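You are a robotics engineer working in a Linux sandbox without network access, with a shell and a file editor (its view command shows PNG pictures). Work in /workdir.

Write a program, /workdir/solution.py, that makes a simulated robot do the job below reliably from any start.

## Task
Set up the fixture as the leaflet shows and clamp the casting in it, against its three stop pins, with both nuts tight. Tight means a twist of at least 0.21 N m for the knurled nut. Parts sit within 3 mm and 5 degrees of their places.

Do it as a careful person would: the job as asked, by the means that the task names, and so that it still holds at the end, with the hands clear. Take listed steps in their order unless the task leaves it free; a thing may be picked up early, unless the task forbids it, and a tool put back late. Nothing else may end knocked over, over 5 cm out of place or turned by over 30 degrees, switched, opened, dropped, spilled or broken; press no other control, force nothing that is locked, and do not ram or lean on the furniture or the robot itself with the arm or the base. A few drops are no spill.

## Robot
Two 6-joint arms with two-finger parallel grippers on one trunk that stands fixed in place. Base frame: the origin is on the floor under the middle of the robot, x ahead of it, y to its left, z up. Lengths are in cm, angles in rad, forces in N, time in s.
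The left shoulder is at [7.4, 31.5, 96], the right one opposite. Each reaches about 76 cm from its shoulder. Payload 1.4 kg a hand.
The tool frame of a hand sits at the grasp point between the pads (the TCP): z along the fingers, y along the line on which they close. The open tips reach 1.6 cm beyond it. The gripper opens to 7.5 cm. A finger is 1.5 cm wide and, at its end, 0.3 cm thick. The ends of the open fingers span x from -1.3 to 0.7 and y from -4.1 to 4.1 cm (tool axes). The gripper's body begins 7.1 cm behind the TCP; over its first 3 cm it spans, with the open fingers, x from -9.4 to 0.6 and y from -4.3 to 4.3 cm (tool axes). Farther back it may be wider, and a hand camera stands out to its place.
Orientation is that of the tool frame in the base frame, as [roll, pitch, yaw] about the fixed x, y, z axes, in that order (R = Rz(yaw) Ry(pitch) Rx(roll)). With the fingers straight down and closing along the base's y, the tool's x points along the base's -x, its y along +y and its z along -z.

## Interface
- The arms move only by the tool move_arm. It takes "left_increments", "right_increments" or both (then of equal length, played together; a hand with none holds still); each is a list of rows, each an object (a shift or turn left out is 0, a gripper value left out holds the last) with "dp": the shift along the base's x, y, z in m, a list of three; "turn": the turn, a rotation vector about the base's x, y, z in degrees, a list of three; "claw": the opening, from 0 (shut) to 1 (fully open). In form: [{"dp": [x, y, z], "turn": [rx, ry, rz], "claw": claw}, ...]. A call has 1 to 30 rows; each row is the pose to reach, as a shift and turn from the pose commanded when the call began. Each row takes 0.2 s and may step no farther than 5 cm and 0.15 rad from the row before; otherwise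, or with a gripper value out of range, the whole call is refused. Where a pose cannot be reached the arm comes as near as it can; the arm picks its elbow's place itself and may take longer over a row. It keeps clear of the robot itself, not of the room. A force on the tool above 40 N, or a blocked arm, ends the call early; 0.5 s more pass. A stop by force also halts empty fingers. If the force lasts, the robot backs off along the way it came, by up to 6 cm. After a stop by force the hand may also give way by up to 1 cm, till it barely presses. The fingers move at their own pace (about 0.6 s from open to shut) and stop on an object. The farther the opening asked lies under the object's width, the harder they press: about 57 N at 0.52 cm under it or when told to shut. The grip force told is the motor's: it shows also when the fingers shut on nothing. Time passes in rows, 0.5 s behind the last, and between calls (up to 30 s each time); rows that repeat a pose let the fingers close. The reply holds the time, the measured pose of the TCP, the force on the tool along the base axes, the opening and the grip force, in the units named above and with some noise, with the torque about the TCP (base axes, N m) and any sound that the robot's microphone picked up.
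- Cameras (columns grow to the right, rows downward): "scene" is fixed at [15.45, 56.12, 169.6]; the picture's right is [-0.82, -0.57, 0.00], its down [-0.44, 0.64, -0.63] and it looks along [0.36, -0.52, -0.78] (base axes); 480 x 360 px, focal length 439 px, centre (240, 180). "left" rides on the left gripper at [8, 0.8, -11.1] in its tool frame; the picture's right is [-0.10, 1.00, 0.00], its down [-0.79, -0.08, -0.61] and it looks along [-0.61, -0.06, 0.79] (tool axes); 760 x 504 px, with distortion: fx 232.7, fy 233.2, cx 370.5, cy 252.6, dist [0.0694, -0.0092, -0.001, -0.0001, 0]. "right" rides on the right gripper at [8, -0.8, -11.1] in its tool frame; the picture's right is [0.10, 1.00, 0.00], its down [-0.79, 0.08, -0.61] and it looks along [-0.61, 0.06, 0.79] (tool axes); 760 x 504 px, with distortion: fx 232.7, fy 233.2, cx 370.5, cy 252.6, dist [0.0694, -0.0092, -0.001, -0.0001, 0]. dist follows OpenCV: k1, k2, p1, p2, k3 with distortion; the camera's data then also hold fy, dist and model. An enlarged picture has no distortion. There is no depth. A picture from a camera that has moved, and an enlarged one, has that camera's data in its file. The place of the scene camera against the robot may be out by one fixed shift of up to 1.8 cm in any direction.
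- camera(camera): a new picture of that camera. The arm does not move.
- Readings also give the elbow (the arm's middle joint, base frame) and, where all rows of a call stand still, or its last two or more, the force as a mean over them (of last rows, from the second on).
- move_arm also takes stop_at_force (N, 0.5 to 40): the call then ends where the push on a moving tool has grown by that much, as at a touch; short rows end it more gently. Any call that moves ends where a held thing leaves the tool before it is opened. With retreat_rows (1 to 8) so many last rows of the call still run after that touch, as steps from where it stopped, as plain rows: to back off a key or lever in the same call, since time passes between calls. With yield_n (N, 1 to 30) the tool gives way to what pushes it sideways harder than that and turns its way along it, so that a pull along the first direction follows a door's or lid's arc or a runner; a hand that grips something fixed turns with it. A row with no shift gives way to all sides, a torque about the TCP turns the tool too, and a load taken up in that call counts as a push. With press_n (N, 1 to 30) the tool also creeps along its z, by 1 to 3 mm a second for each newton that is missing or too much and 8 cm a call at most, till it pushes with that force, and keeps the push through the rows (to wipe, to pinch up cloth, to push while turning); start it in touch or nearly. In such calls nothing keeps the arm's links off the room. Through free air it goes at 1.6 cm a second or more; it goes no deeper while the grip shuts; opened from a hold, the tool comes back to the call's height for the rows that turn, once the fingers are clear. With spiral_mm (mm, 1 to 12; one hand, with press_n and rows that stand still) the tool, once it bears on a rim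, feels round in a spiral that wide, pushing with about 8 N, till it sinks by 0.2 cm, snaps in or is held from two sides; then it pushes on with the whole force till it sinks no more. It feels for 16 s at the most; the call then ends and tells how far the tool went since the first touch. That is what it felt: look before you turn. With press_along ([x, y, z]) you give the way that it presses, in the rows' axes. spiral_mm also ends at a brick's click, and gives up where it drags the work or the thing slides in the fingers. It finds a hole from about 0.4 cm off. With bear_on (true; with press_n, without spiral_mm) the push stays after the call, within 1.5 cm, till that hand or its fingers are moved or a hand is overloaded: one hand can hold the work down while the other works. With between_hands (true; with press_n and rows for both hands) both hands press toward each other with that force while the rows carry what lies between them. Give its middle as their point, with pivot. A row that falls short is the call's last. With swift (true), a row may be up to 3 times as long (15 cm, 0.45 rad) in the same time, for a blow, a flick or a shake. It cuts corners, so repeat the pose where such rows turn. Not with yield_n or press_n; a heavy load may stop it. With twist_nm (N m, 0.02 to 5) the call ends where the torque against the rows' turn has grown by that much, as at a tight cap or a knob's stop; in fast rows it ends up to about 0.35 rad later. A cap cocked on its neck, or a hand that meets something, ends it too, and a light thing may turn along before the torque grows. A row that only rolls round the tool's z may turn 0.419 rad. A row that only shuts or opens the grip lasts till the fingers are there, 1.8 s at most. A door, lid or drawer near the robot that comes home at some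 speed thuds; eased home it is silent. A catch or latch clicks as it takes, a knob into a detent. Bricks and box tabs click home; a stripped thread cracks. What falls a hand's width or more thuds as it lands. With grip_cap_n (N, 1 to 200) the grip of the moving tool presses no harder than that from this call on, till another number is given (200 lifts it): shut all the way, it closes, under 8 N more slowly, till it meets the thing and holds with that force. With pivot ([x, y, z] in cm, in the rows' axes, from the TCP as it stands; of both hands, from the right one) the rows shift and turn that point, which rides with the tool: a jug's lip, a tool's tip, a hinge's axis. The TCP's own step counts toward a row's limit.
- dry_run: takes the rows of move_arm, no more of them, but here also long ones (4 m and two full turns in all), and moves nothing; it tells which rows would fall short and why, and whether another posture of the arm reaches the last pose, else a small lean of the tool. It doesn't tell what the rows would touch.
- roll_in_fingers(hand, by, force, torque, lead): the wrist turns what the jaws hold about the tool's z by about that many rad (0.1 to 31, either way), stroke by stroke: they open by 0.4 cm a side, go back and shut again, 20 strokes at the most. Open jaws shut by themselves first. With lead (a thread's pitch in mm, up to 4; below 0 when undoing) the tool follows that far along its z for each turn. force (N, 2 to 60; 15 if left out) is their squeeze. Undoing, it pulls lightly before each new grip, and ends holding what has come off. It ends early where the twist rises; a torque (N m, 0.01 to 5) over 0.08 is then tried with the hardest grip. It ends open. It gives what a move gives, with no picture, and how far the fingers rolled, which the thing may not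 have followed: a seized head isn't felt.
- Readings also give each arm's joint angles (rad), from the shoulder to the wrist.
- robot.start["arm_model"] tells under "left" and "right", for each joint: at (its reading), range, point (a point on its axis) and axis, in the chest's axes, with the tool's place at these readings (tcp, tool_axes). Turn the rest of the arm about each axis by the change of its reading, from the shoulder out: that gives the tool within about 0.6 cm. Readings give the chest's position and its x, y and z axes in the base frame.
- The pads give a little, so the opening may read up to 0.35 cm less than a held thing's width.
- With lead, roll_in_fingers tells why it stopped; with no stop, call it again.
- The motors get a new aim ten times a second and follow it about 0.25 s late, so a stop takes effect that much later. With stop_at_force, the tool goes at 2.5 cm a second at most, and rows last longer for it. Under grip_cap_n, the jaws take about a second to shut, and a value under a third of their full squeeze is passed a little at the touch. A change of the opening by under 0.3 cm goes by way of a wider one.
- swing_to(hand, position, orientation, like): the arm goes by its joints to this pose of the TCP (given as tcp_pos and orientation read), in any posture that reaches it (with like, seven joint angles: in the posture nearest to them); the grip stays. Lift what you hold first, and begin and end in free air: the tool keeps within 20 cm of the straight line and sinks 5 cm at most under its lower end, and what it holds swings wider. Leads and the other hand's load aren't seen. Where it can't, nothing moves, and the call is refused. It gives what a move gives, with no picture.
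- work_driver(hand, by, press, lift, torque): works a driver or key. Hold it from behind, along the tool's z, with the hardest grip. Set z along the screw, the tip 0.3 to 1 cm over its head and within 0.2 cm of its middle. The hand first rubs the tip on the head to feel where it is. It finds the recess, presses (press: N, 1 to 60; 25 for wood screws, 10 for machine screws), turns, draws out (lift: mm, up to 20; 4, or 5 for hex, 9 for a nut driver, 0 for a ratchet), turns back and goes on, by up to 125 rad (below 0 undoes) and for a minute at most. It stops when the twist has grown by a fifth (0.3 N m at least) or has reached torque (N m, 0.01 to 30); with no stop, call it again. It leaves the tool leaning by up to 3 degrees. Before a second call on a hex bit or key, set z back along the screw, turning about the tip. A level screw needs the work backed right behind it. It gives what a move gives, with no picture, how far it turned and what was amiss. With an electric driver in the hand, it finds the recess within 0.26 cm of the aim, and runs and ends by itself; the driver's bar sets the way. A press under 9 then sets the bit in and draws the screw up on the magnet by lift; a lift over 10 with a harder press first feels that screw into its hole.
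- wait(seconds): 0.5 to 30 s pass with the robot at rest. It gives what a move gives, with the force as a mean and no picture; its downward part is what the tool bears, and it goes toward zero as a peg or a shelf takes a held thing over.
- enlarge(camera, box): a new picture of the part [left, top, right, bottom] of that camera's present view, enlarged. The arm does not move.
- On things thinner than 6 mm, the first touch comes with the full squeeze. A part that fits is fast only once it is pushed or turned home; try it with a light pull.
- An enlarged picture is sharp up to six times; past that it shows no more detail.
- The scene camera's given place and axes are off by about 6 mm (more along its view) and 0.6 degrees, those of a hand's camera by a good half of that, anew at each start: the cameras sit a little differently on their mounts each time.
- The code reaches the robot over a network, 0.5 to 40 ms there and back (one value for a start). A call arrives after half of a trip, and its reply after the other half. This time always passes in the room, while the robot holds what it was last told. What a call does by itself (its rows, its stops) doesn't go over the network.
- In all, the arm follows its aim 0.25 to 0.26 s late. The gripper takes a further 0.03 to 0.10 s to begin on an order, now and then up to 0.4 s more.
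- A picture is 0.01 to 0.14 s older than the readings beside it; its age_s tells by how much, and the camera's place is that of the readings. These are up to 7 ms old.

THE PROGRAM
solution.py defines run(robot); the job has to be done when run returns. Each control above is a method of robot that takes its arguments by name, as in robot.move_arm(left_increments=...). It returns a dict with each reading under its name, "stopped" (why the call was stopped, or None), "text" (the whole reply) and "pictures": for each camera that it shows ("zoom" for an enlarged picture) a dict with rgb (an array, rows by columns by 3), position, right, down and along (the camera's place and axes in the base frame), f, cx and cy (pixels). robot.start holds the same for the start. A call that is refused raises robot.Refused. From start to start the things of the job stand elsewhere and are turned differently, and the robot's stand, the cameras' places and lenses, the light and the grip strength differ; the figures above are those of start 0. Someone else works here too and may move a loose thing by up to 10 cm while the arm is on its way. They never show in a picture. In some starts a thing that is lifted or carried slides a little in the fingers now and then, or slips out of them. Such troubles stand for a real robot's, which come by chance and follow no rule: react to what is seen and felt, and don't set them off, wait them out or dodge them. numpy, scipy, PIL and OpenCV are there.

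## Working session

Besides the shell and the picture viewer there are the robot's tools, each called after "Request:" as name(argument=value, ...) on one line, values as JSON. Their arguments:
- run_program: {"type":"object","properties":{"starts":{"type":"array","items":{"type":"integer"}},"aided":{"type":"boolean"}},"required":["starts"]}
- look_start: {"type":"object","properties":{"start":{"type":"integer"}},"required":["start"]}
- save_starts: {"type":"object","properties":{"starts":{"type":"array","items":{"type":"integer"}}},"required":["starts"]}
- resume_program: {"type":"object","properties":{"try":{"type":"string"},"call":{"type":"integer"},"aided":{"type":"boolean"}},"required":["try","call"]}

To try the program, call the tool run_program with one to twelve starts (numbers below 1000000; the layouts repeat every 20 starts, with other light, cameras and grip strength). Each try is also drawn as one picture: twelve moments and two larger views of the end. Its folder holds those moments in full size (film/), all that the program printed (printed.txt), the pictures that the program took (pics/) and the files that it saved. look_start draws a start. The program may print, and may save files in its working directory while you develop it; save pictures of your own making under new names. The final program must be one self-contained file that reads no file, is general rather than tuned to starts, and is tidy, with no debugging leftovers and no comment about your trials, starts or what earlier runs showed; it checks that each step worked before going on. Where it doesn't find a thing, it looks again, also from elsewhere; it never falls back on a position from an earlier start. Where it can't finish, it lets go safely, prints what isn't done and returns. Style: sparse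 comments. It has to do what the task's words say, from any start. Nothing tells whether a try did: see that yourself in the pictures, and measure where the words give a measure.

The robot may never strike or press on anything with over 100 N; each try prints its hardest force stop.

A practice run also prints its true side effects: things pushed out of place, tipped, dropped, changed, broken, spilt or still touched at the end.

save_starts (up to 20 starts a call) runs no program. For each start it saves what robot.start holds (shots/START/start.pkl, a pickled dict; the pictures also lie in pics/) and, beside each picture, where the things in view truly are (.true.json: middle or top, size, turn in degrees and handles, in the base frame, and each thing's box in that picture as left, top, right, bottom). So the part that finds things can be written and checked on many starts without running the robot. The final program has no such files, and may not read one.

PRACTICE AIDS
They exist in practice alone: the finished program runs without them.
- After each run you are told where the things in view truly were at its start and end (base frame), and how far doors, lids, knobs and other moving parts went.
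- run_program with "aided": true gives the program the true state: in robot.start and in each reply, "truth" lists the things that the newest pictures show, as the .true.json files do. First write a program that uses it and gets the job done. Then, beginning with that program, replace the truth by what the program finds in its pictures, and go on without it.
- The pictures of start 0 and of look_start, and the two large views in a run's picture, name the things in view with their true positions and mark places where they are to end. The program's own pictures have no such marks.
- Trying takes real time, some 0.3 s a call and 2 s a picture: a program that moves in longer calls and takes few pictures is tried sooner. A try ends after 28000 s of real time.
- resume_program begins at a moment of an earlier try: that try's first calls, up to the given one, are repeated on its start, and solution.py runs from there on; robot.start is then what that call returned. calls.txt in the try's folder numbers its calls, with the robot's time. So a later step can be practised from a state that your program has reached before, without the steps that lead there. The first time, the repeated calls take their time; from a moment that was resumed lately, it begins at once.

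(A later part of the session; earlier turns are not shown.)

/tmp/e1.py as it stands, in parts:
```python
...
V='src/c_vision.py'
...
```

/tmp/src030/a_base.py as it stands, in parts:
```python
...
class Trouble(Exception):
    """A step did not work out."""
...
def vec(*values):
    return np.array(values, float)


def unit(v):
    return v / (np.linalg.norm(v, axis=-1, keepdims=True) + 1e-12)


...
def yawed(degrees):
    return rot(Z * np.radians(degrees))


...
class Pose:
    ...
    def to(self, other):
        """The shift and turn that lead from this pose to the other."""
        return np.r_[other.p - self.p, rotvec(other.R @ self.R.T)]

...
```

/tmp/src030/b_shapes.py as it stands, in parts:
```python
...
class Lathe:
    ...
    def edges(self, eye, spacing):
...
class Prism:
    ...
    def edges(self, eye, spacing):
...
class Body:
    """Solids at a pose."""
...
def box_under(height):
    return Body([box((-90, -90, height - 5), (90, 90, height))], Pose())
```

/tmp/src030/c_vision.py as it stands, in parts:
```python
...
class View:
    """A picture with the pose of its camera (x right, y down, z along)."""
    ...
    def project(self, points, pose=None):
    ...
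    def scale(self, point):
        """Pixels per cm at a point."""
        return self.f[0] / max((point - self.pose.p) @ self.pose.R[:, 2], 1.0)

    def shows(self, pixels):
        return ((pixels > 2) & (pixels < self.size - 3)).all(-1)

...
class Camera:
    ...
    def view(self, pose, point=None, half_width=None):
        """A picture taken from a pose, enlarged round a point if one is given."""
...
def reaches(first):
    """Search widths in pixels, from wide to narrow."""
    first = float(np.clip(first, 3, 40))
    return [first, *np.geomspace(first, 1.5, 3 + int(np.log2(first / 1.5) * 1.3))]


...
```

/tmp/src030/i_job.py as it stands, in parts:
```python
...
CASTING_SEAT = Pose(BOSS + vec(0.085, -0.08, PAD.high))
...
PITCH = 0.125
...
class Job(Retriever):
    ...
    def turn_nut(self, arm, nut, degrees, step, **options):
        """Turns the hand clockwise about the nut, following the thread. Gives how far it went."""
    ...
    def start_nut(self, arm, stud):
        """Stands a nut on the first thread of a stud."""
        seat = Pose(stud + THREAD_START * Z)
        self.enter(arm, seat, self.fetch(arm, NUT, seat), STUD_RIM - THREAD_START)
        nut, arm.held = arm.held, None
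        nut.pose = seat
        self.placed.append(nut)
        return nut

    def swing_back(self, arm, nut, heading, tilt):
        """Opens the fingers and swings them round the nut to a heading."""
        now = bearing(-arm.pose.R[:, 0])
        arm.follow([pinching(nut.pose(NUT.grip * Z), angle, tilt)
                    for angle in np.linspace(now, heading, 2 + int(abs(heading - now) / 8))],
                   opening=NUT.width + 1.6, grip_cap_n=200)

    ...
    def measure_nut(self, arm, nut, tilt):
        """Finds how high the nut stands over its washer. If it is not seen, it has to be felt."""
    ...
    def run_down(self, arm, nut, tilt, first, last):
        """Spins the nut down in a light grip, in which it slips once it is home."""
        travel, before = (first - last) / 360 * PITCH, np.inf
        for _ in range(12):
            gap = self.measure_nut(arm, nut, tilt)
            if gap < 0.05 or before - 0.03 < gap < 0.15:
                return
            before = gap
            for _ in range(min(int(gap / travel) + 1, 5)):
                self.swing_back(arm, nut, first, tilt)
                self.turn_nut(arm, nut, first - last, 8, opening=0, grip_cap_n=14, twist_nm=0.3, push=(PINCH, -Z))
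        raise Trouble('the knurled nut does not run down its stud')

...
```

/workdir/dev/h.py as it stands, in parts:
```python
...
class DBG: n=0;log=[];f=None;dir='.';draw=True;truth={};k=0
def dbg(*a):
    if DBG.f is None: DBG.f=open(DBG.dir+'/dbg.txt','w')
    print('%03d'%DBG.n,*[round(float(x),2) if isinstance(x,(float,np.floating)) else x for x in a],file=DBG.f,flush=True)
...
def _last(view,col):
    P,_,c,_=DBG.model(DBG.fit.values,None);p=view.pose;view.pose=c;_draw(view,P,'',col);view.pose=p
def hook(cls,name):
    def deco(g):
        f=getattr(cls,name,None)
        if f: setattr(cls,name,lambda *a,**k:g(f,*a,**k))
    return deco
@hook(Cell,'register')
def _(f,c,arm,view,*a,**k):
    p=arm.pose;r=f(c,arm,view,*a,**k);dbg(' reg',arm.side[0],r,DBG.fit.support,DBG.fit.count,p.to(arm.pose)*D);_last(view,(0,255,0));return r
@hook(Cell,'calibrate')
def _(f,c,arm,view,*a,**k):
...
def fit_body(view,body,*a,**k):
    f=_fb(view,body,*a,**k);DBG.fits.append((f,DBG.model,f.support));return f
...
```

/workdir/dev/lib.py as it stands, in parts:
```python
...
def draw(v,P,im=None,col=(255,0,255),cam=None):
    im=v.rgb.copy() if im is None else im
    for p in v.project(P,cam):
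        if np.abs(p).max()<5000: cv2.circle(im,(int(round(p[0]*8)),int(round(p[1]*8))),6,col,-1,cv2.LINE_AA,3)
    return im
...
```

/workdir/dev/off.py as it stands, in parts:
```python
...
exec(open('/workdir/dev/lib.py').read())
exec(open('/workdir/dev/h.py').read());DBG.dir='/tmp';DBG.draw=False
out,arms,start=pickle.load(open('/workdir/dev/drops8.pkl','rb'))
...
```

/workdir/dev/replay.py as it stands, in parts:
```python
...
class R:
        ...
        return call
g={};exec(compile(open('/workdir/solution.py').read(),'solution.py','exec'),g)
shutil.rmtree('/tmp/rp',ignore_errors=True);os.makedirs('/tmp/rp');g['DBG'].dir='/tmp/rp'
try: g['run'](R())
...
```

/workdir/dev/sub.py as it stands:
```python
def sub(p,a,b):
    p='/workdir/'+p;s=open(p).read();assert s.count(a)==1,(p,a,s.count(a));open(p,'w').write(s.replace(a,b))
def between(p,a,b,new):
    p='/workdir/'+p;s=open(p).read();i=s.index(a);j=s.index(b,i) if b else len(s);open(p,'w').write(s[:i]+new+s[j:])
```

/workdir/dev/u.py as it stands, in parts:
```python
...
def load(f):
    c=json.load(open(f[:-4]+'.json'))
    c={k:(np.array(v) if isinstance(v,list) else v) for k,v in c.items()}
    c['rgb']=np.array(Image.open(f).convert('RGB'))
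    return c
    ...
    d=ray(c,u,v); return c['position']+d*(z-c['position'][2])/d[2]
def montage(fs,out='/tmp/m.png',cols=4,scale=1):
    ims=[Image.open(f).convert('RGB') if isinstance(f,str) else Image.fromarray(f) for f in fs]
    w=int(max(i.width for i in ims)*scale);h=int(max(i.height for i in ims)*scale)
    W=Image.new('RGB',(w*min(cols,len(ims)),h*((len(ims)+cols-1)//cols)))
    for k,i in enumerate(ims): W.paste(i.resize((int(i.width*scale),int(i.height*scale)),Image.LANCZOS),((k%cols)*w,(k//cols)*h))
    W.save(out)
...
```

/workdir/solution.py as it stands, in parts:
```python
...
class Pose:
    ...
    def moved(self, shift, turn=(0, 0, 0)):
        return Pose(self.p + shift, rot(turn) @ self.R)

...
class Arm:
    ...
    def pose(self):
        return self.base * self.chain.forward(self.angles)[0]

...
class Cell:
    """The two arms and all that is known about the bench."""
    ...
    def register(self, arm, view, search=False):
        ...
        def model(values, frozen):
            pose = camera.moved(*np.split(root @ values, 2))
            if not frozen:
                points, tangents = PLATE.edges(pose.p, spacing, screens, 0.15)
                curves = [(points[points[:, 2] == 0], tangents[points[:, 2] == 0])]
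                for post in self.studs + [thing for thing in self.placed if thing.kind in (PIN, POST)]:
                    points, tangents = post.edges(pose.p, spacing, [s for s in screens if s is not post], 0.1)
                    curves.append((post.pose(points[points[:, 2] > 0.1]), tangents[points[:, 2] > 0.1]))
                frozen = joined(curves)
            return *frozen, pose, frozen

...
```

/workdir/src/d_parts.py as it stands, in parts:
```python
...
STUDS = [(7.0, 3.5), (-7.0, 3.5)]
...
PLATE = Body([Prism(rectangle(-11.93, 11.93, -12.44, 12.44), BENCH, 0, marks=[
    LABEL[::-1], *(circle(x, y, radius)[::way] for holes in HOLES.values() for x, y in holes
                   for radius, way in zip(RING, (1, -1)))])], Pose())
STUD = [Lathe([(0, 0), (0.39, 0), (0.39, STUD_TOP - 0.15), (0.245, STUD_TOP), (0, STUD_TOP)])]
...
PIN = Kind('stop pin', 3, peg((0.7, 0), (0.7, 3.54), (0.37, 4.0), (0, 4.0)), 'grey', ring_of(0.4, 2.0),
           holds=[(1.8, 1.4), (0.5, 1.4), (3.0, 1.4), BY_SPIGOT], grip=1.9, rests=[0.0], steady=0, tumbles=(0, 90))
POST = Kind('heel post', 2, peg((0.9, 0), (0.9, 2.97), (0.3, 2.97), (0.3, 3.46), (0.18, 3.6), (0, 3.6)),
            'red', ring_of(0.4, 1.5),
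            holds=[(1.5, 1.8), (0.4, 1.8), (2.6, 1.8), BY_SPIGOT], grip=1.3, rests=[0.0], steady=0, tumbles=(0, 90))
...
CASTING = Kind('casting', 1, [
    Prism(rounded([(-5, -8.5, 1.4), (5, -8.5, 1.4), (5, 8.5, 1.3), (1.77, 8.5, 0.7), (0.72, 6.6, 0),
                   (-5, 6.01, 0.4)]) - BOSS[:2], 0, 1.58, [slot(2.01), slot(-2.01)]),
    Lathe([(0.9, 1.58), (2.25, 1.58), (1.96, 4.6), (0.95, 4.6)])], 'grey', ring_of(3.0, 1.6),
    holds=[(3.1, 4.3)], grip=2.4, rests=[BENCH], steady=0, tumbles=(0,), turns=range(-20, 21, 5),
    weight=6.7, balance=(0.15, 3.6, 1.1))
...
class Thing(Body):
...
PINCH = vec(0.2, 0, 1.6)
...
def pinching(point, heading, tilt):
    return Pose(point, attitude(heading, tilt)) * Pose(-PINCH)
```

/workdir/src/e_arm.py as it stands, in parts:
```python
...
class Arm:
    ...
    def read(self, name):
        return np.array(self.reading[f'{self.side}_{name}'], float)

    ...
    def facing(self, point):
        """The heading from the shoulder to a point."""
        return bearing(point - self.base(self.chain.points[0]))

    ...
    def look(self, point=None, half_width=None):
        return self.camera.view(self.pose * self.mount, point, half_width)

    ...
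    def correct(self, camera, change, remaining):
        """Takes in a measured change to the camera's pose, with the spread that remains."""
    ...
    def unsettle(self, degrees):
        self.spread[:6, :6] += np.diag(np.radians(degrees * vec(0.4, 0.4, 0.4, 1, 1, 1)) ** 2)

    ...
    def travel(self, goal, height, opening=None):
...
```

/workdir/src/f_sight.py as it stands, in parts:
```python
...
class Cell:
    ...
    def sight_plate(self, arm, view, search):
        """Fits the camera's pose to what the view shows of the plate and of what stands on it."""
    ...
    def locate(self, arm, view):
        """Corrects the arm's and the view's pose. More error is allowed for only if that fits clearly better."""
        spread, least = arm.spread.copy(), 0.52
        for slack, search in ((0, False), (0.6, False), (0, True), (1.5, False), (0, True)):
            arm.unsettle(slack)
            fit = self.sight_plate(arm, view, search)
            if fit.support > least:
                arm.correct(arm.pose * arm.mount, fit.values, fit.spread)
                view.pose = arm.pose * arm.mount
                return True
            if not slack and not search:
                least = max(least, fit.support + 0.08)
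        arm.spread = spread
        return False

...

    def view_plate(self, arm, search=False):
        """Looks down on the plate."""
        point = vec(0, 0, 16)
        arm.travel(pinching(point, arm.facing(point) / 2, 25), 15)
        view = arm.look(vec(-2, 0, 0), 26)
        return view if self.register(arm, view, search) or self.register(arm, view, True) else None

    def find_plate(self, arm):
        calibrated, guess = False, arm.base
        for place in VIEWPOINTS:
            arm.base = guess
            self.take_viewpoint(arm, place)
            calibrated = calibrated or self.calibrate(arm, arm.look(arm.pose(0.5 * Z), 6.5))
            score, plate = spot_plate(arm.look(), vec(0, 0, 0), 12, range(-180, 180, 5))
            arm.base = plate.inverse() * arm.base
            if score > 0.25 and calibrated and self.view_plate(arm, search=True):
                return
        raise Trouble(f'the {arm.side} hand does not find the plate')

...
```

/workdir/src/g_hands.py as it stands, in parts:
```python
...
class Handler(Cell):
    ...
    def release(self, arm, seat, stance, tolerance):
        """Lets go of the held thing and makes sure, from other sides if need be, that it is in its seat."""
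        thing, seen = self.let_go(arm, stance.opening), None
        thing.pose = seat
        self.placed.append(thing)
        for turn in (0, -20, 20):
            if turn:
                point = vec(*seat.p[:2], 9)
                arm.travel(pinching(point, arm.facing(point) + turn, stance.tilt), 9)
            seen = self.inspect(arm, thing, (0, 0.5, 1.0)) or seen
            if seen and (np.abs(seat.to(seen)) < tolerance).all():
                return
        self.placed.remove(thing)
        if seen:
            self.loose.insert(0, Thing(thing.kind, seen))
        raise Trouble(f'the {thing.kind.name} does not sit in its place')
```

```bash
cd /workdir; cat > /tmp/e.py <<'EOF'
exec(open('/workdir/dev/sub.py').read())
between('src/f_sight.py','        spread, least = arm.spread.copy(), 0.52','        arm.spread = spread','''        spread, fits = arm.spread.copy(), []
        for slack, search, margin in ((0, False, -1), (0.6, False, 0.06), (0, True, 0.15), (1.5, False, 0.15), (0, True, 0.15)):
            arm.unsettle(slack)
            fits.append(self.sight_plate(arm, view, search))
            if fits[-1].support > max(0.53, fits[0].support + margin):
                arm.correct(arm.pose * arm.mount, fits[-1].values, fits[-1].spread)
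                view.pose = arm.pose * arm.mount
                return True
''')
between('src/f_sight.py','    def view_plate','    def find_plate','''    def locate_from_above(self, arm):
        point = vec(0, 0, 16)
        arm.travel(pinching(point, arm.facing(point) / 2, 25), 15)
        return self.locate(arm, arm.look(vec(-2, 0, 0), 26))

''')
sub('src/f_sight.py','self.view_plate(arm, search=True)','self.locate_from_above(arm)')
sub('src/g_hands.py','''            if seen and (np.abs(seat.to(seen)) < tolerance).all():
                return
''','''            if seen and (np.abs(seat.to(seen)) < tolerance).all():
                if thing.kind is CASTING:
                    thing.pose = Pose((*seen.p[:2], seat.p[2]), yawed(seen.yaw))
                if thing.kind in (PIN, POST, CASTING):
                    self.landmarks.append(thing)
                return
''')
sub('src/i_job.py','''        nut, arm.held = arm.held, None
''','''        nut, arm.held = arm.held, None
''')
between('src/i_job.py','        travel, before = (first - last)','        raise Trouble(\'the knurled nut does not run','''        travel, before, stops = (first - last) / 360 * PITCH, np.inf, 0
        for _ in range(12):
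            gap = self.measure_nut(arm, nut, tilt)
            if gap < 0.05 or before - 0.03 < gap < 0.15:
                return
            before = gap
            for _ in range(min(int(gap / travel) + 1, 5)):
                self.swing_back(arm, nut, first, tilt)
                self.turn_nut(arm, nut, first - last, 8, opening=0, grip_cap_n=14, twist_nm=0.3, push=(PINCH, -Z))
                stops = stops + 1 if arm.reading['stopped'] else 0
                if stops > 1:
                    return
''')
between('dev/h.py',"@hook(Cell,'register')","@hook(Cell,'calibrate')","""@hook(Cell,'sight_plate')
def _(f,c,arm,view,*a,**k):
    r=f(c,arm,view,*a,**k);DBG.sup.append('%.2f/%d'%(r.support,r.count));return r
DBG.sup=[]
@hook(Cell,'locate')
def _(f,c,arm,view,*a,**k):
    DBG.sup=[];p=arm.pose;r=f(c,arm,view,*a,**k);dbg(' reg',arm.side[0],r,*DBG.sup,p.to(arm.pose)*D);_last(view,(0,255,0));return r
""")
EOF
python3 /tmp/e.py; dev/mk.sh dev/h.py; cat > dev/rp2.py <<'EOF'
# rp2.py run_dir: replays a run, following the recorded calls even where the program would now decide otherwise
import sys,os,subprocess
os.environ['SKIP']='1'
exec(open('/workdir/dev/replay.py').read().replace("'/tmp/rp'","(sys.argv[2] if len(sys.argv)>2 else '/tmp/rp')"))
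EOF
(timeout 560 python3 dev/rp2.py runs/030_start2 /tmp/rp2 2>&1 | tail -3) & (timeout 560 python3 dev/rp2.py runs/030_start3 /tmp/rp3 2>&1 | tail -3) ; wait; tail -3 /tmp/rp2/dbg.txt /tmp/rp3/dbg.txt; nproc
```

```text
            ~~~~~~~~~~~~~~~~~~~~~~~~^^^^^^^^^^^^^^^^^^^^^^^^^^^^^^^^^^^
cv2.error: OpenCV(4.12.0) /io/opencv/modules/video/src/lkpyramid.cpp:1415: error: (-215:Assertion failed) prevPyr[level * lvlStep1].size() == nextPyr[level * lvlStep2].size() in function 'calc'

            ~~~~~~~~~~~~~~~~~~~~~~~~^^^^^^^^^^^^^^^^^^^^^^^^^^^^^^^^^^^
cv2.error: OpenCV(4.12.0) /io/opencv/modules/video/src/lkpyramid.cpp:1415: error: (-215:Assertion failed) prevPyr[level * lvlStep1].size() == nextPyr[level * lvlStep2].size() in function 'calc'

2tail: option used in invalid context -- 3
```

```bash
cd /workdir; python3 - <<'EOF'
import glob,collections
from PIL import Image
c=collections.Counter((f.split('_')[-1],Image.open(f).size) for f in glob.glob('runs/030*/pics/*.png'))
print(c)
EOF
mkdir -p /tmp/sh; cat /tmp/src030/*.py > /tmp/sh/sol.py; python3 - <<'EOF'
s=open('/tmp/sh/sol.py').read()
s=s.replace("if thing.kind in (PIN, POST)]:","if thing.kind in KK]:").replace("tangents[points[:, 2] > 0.1]))","tangents[points[:, 2] > 0.1]@post.pose.R.T))")
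s+='''
import copy
np.set_printoptions(precision=2,suppress=True,linewidth=250,floatmode="fixed",sign=" ")
D=vec(1,1,1,57.3,57.3,57.3)
KK=(PIN,POST)
class DBG: dir='.'
_fe=fit_edges
def fit_edges(*a,**k):
    DBG.fit=_fe(*a,**k);return DBG.fit
_reg=Cell.register
def reg(c,arm,view,search=False):
    global KK
    cast=[t for t in c.placed if t.kind is CASTING]
    if cast and arm.side=='left':
        sv=arm.spread.copy(),arm.errors.copy(),arm.base
        p=arm.pose;KK=(PIN,POST,CASTING);q=cast[0].pose;cast[0].pose=q.moved(vec(.06,-.05,0),vec(0,0,-.004))
        _reg(c,arm,view,search);a=p.to(arm.pose)*D;f=DBG.fit
        cast[0].pose=q;KK=(PIN,POST);arm.spread,arm.errors,arm.base=sv
        r=_reg(c,arm,view,search);b=p.to(arm.pose)*D
        print(c.robot.i,'old %.2f/%d new %.2f/%d'%(DBG.fit.support,DBG.fit.count,f.support,f.count),b,a-b,arm.pose.p,flush=True)
        return r
    return _reg(c,arm,view,search)
Cell.register=reg
'''
open('/tmp/sh/sol.py','w').write(s)
r=open('/workdir/dev/replay.py').read().replace('/workdir/solution.py','/tmp/sh/sol.py').replace("shutil.rmtree('/tmp/rp',ignore_errors=True);os.makedirs('/tmp/rp');","")
open('/tmp/sh/rp.py','w').write(r)
EOF
(timeout 560 python3 /tmp/sh/rp.py runs/030_start2 > /tmp/sh/2.txt 2>&1) & (timeout 560 python3 /tmp/sh/rp.py runs/030_start3 > /tmp/sh/3.txt 2>&1) ; wait; cat /tmp/sh/2.txt /tmp/sh/3.txt | cut -c1-160
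```

```text
Counter({('zoom.png', (760, 505)): 318, ('zoom.png', (480, 360)): 32, ('left.png', (760, 504)): 4, ('right.png', (760, 504)): 4, ('scene.png', (480, 360)): 2})
334 old 0.87/237 new 0.67/267 [-0.13 -0.19  0.13 -0.07 -0.11 -0.12] [ 0.08  0.05  0.01 -0.18  0.27 -0.24] [ 5.76  3.42  9.73]
336 old 0.84/215 new 0.70/223 [ 0.03  0.04 -0.00 -0.13 -0.01  0.10] [ 0.00  0.00  0.00 -0.00  0.03 -0.01] [ 5.97  3.55  8.20]
340 old 0.82/218 new 0.69/223 [-0.02  0.01 -0.03  0.01  0.06 -0.03] [ 0.00  0.00  0.00 -0.00  0.02 -0.01] [ 6.12  3.58  8.19]
343 old 0.82/217 new 0.72/233 [-0.02  0.01 -0.03  0.02  0.06 -0.01] [ 0.00  0.00  0.00 -0.00  0.02 -0.00] [ 6.12  3.58  8.21]
346 old 0.82/213 new 0.70/223 [ 0.01 -0.00  0.00 -0.01 -0.02 -0.00] [ 0.00  0.00  0.00 -0.00  0.01 -0.00] [ 6.11  3.59  8.22]
363 old 0.71/157 new 0.62/230 [ 0.05 -0.00  0.07 -0.02 -0.10 -0.06] [-0.00  0.01  0.03 -0.07  0.21 -0.13] [ 6.31  3.53  5.05]
367 old 0.83/207 new 0.69/260 [-0.02  0.02 -0.04 -0.01  0.09 -0.03] [ 0.03  0.01  0.03 -0.08  0.15 -0.15] [ 6.40  3.48  7.86]
398 old 0.84/342 new 0.75/435 [ 0.02 -0.04 -0.02 -0.00  0.02  0.16] [ 0.00  0.00  0.00 -0.01  0.01  0.00] [-7.27  3.42  9.94]
400 old 0.86/254 new 0.63/360 [ 0.01  0.04  0.02  0.11 -0.06  0.06] [ 0.04 -0.00  0.00 -0.00  0.01  0.02] [-7.23  3.52  8.29]
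406 old 0.90/241 new 0.83/366 [ 0.02  0.02 -0.00  0.06 -0.04 -0.03] [-0.00  0.01  0.01 -0.07  0.08  0.06] [-7.14  3.53  4.84]
410 old 0.85/300 new 0.81/531 [ 0.00  0.01 -0.06  0.03  0.07  0.01] [ 0.00  0.00  0.01 -0.04  0.03  0.02] [-7.09  3.52  7.24]
423 old 0.81/172 new 0.54/164 [-0.08 -0.13  0.13 -0.24  0.04 -0.51] [ 0.08  0.13 -0.13  0.24 -0.04  0.51] [  6.06   3.41  10.55]
425 old 0.89/108 new 0.77/108 [ 0.09  0.10 -0.01  0.01 -0.08  0.06] [ 0.00 -0.00 -0.00  0.00 -0.00 -0.00] [ 6.14  4.00  7.76]
432 old 0.51/114 new 0.54/145 [ 0.00  0.00  0.00  0.00  0.00  0.00] [ 0.00  0.00  0.00  0.00  0.00  0.00] [ 6.20  3.84  5.78]
432 old 0.63/136 new 0.56/151 [ 0.11 -0.09 -0.14  0.29 -0.49  0.58] [-0.12  0.12  0.20 -0.32  0.73 -0.54] [ 6.30  3.76  5.64]
436 old 0.70/226 new 0.57/230 [-0.04  0.02 -0.08  0.13  0.09  0.03] [ 0.03 -0.00 -0.02 -0.01 -0.02 -0.02] [ 6.12  3.84  7.88]
451 old 0.67/199 new 0.63/323 [-0.24 -0.14  0.17  0.37  0.01  0.30] [ 0.13  0.21  0.07 -0.25  0.36 -0.23] [-7.25  3.68 10.02]
453 old 0.79/156 new 0.66/227 [ 0.04 -0.02  0.03 -0.10 -0.08 -0.08] [-0.00 -0.02 -0.06 -0.01 -0.05 -0.08] [-7.00  3.68  7.84]
463 old 0.75/150 new 0.72/245 [ 0.04  0.03 -0.02  0.05 -0.08 -0.06] [ 0.00 -0.02 -0.07 -0.09 -0.03 -0.07] [-6.85  3.70  7.59]
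465 old 0.80/152 new 0.44/141 [-0.01 -0.01 -0.03 -0.01  0.03  0.01] [ 0.01  0.01  0.03  0.01 -0.03 -0.01] [-7.28  3.99  7.64]
467 old 0.83/160 new 0.66/221 [ 0.01 -0.00 -0.00 -0.04 -0.01  0.03] [ 0.00 -0.01 -0.05 -0.08  0.02 -0.02] [-7.11  3.95  7.96]
473 old 0.64/175 new 0.45/181 [-0.05 -0.07  0.01 -0.12  0.13 -0.02] [ 0.05  0.07 -0.01  0.12 -0.13  0.02] [-7.05  3.70  5.80]
477 old 0.62/211 new 0.51/304 [ 0.01  0.00 -0.06  0.03 -0.05 -0.09] [-0.01 -0.00  0.06 -0.03  0.05  0.09] [-7.22  3.73  7.95]
491 old 0.71/147 new 0.62/228 [-0.04  0.22  0.04  0.06  0.26 -0.27] [ 0.11  0.12 -0.01 -0.46  0.30 -0.32] [  6.27   4.19  10.66]
493 old 0.73/162 new 0.55/183 [ 0.04  0.09  0.03  0.02  0.01  0.04] [-0.04 -0.09 -0.03 -0.02 -0.01 -0.04] [ 6.30  4.11  8.79]
496 old 0.74/164 new 0.57/191 [-0.01  0.01 -0.00 -0.02  0.03  0.03] [ 0.00 -0.00  0.01 -0.00  0.03  0.00] [ 6.30  3.86  8.74]
501 old 0.81/163 new 0.52/174 [-0.03 -0.07  0.01 -0.06  0.01 -0.13] [ 0.03  0.07 -0.01  0.06 -0.01  0.13] [ 6.23  3.78  7.61]
503 old 0.69/95 new 0.52/149 [ 0.06  0.10  0.01 -0.00 -0.03  0.16] [-0.06 -0.10 -0.01  0.00  0.03 -0.16] [ 6.41  4.38  7.50]
515 old 0.70/89 new 0.59/167 [-0.02 -0.01  0.01  0.07 -0.20 -0.12] [ 0.14 -0.09 -0.06 -0.21  0.21 -0.36] [ 6.44  4.19  7.05]
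527 old 0.75/97 new 0.57/161 [-0.05  0.03 -0.00  0.02 -0.07  0.29] [ 0.17 -0.08 -0.04 -0.31  0.44 -0.51] [ 6.42  4.13  7.19]
539 old 0.73/94 new 0.52/149 [-0.06 -0.01  0.04  0.13 -0.07  0.00] [ 0.06  0.01 -0.04 -0.13  0.07 -0.00] [ 6.34  4.17  7.14]
551 old 0.80/98 new 0.51/143 [-0.00  0.04 -0.04 -0.11 -0.10  0.14] [ 0.00 -0.04  0.04  0.11  0.10 -0.14] [ 6.31  4.20  6.58]
559 old 0.83/100 new 0.54/154 [-0.01  0.00  0.01  0.00 -0.02 -0.05] [ 0.01 -0.00 -0.01 -0.00  0.02  0.05] [ 6.33  4.31  6.39]
576 old 0.79/95 new 0.55/154 [ 0.05 -0.01  0.03 -0.18 -0.14 -0.01] [-0.05  0.01 -0.03  0.18  0.14  0.01] [ 6.24  4.22  6.48]
594 old 0.74/281 new 0.70/364 [-0.08  0.02 -0.02 -0.31  0.66 -0.18] [ 0.03  0.01  0.02 -0.04 -0.01  0.01] [-7.13  3.51 10.59]
596 old 0.77/317 new 0.57/352 [ 0.05  0.01 -0.06  0.07  0.04  0.10] [ 0.04  0.01 -0.01 -0.09 -0.04  0.04] [-7.02  3.51  8.86]
600 old 0.80/327 new 0.58/357 [ 0.02 -0.02  0.03 -0.01 -0.00 -0.01] [ 0.03  0.00 -0.01 -0.05 -0.05  0.07] [-6.99  3.54  7.83]
602 old 0.69/220 new 0.62/369 [ 0.07  0.03 -0.02  0.11 -0.17  0.24] [ 0.04  0.04  0.03 -0.06  0.01 -0.13] [-6.98  3.44  7.97]
614 old 0.65/212 new 0.64/378 [-0.06 -0.06 -0.04  0.09  0.03 -0.18] [ 0.06  0.05  0.05 -0.18  0.14 -0.14] [-7.14  3.47  7.68]
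626 old 0.65/212 new 0.61/367 [ 0.01  0.00 -0.02 -0.05  0.06  0.09] [ 0.05  0.05  0.05 -0.17  0.12 -0.16] [-7.02  3.54  7.15]
638 old 0.65/219 new 0.62/378 [ 0.06  0.05 -0.00  0.04 -0.04 -0.02] [ 0.05  0.05  0.05 -0.15  0.13 -0.15] [-7.10  3.67  7.11]
655 old 0.64/209 new 0.61/375 [-0.03 -0.03 -0.00  0.14 -0.08  0.12] [ 0.04  0.04  0.06 -0.17  0.14 -0.12] [-7.36  3.45  7.00]
The casting is clamped against its stop pins, and both nuts are tight.
354 old 0.59/165 new 0.70/278 [-0.62 -0.20 -0.06  0.67  0.75  0.10] [ 0.60  0.10  0.28 -1.01 -0.72 -0.27] [ 5.29  3.73  9.66]
356 old 0.64/147 new 0.50/151 [ 0.09  0.02  0.04 -0.02 -0.19  0.06] [-0.09 -0.02 -0.04  0.02  0.19 -0.06] [ 5.94  4.02  8.01]
replay ends at 360 enlarge
```

```bash
cd /workdir; cat dev/lib.py | head -40; grep -o "knurled nut middle \[[45][0-9.]*, 3\.[0-9], 8[0-9.]*\]" -rh runs/*/*.txt runs/*/*.json 2>/dev/null | sort | uniq -c; ls runs/030_start2 | grep -v "^o_"; ls runs/030_start2/pics | head -5; cat runs/030_start2/pics/005*.json
```

```text
import sys,glob,pickle,json,time; sys.path.insert(0,'/workdir/dev')
import u
for _f in sorted(glob.glob('/workdir/src/[a-y]_*.py')): exec(compile(open(_f).read(),_f,'exec'))
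from scipy.optimize import least_squares
np.set_printoptions(precision=3,suppress=True,linewidth=200)
def readpose(c): return Pose(c['position'],Rotation.from_matrix(np.array([c['right'],c['down'],c['along']]).T).as_matrix())
def draw(v,P,im=None,col=(255,0,255),cam=None):
    im=v.rgb.copy() if im is None else im
    for p in v.project(P,cam):
        if np.abs(p).max()<5000: cv2.circle(im,(int(round(p[0]*8)),int(round(p[1]*8))),6,col,-1,cv2.LINE_AA,3)
    return im
def ortho(v,x0,x1,y0,y1,z,s,grid=1):
    A,B=np.meshgrid(np.arange(x1,x0,-1/s),np.arange(y1,y0,-1/s),indexing='ij')
    im=sample(v.rgb,v.project(np.stack([A,B,A*0+z],-1)))
    if grid:
        for k in np.arange(np.ceil(x0+.01),x1,grid): im[int(round((x1-k)*s))%im.shape[0],::5]=(0,255,0) if k%5 else (255,0,0)
        for k in np.arange(np.ceil(y0+.01),y1,grid): im[::5,int(round((y1-k)*s))%im.shape[1]]=(0,255,0) if k%5 else (255,0,0)
    return im
calls.txt
dbg.txt
film
film.png
log.pkl
pics
poses.pkl
printed.txt
solution.py
000_left.json
000_left.png
000_right.json
000_right.png
000_scene.jsoncat: 'runs/030_start2/pics/005*.json': No such file or directory
```

```bash
cd /workdir; cat >> dev/lib.py <<'EOF'
def views(d):
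    """{call number: View with its registered pose} of a logged run"""
    from PIL import Image
    start,log=pickle.load(open(d+'/log.pkl','rb'));poses=pickle.load(open(d+'/poses.pkl','rb'))
    P=sorted((f for f in glob.glob(d+'/pics/*.png') if '/000_' not in f),key=lambda f:int(f.split('/')[-1].split('_')[0]))
    out={}
    for n,(name,k,r) in enumerate(log,1):
        for c,p in (r.get('pictures') or {}).items():
            f=P.pop(0)
            if n in poses: out[n]=(lambda f=f,p=p,n=n:View(dict(p,rgb=np.array(Image.open(f).convert('RGB'))),Pose(*poses[n])))
    return out
EOF
cat > /tmp/t1.py <<'EOF'
exec(open('/workdir/dev/lib.py').read())
import re
for s in (2,3):
    d='/workdir/runs/030_start%d'%s;V=views(d);res={0:[],1:[]}
    regs=[int(l[:3]) for l in open(d+'/dbg.txt') if ' reg l True' in l and int(l[:3])<270]
    for n in regs:
        v=V[n]()
        for k,(x,y) in enumerate(STUDS):
            b=Body(STUD,Pose((x,y,0)));p=v.project(b.pose([[0,0,0],[0,0,6.3]]))
            if not v.shows(p).all() or v.scale(b.pose.p)<15: continue
            f=fit_body(v,b,b.pose.p,np.diag([.2,.2,.001]),np.eye(3)*1e-4,[box_under(0.3)],.3)
            if f.support>.6:
                side=unit(np.cross(Z,b.pose.p-v.pose.p));res[k].append((*side[:2],(f.pose.p-b.pose.p)@side,*(f.pose.p-b.pose.p)[:2]))
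    for k,r in res.items():
        r=np.array(r)
        if len(r): print(s,k,len(r),np.linalg.lstsq(r[:,:2],r[:,2],rcond=None)[0],np.median(r[:,3:],0),r[:,0].min(),r[:,0].max())
EOF
python3 /tmp/t1.py
```

```text
2 0 7 [-0.08   0.003] [-0.087  0.019] -0.2494927579842602 0.6645397780113239
2 1 4 [ 0.13  -0.065] [-0.063  0.052] 0.4453714335730778 0.8706273391994009
3 0 5 [-0.091  0.021] [-0.067  0.011] 0.23460609925844336 0.6651764527614189
3 1 5 [ 0.159 -0.086] [-0.033  0.022] 0.4650071377855448 0.8710333414412247
```

```bash
cd /workdir; cat > /tmp/t1.py <<'EOF'
exec(open('/workdir/dev/lib.py').read())
A={0:[],1:[]}
for d in ['030_start2','030_start3','029_start1','029_start9','028_start4']:
    d='/workdir/runs/'+d
    try: V=views(d)
    except Exception as e: print(d,e);continue
    regs=[int(l[:3]) for l in open(d+'/dbg.txt') if ' reg' in l and 'True' in l and int(l[:3])<150]
    for n in regs:
        if n not in V: continue
        v=V[n]();cam=v.pose;studs=[Body(STUD,Pose((x,y,0))) for x,y in STUDS]
        P,T=PLATE.edges(cam.p,.15,studs,.15);P,T=P[P[:,2]==0],T[P[:,2]==0]
        f=fit_edges(v,lambda w,_:(P,T,cam.moved(w[:3],w[3:]),None),[.15]*3+[.008]*3,reaches(4),painted=True)
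        if f.count<350: continue
        v.pose=cam.moved(f.values[:3],f.values[3:])
        for k,b in enumerate(studs):
            p=v.project(b.pose([[0,0,0],[0,0,6.3]]))
            if not v.shows(p).all() or v.scale(b.pose.p)<9: continue
            f=fit_body(v,b,b.pose.p,np.diag([.2,.2,.001]),np.eye(3)*1e-4,[box_under(0.3)],.3)
            if f.support>.55:
                side=unit(np.cross(Z,b.pose.p-v.pose.p));A[k].append((*side[:2],(f.pose.p-b.pose.p)@side))
for k,r in A.items():
    r=np.array(r);s=least_squares(lambda x:r[:,:2]@x-r[:,2],[0,0],loss='soft_l1',f_scale=.03)
    print(k,len(r),s.x,np.median(np.abs(s.fun)),r[:,0].min(),r[:,0].max())
EOF
python3 /tmp/t1.py
```

```text
/workdir/runs/028_start4 [Errno 2] No such file or directory: '/workdir/runs/028_start4/poses.pkl'
0 33 [-0.094  0.004] 0.0031991242961967713 -0.8549202290089597 0.9750760019814952
1 26 [0.108 0.001] 0.0031294647237297274 -0.9026485148952379 0.9988917005187105
```

```bash
cd /workdir; sed -i 's/^STUDS = .*/STUDS = [(6.9, 3.5), (-6.9, 3.5)]/' src/d_parts.py; cat > /tmp/t2.py <<'EOF'
exec(open('/workdir/dev/lib.py').read())
V=views('/workdir/runs/030_start2');ims=[]
c=Thing(CASTING,CASTING_SEAT.moved(vec(.06,-.05,0),vec(0,0,-.004)))
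for n in (423,465,477,501,551,596):
    v=V[n]();P,T=c.edges(v.pose.p,.3);k=P[:,2]>.1
    ims.append(draw(v,c.pose(P[k])))
cv2.imwrite('/tmp/m.png',np.vstack([np.hstack(ims[i:i+2]) for i in (0,2,4)])[...,::-1])
EOF
python3 /tmp/t2.py
```

```text
(no output)
```

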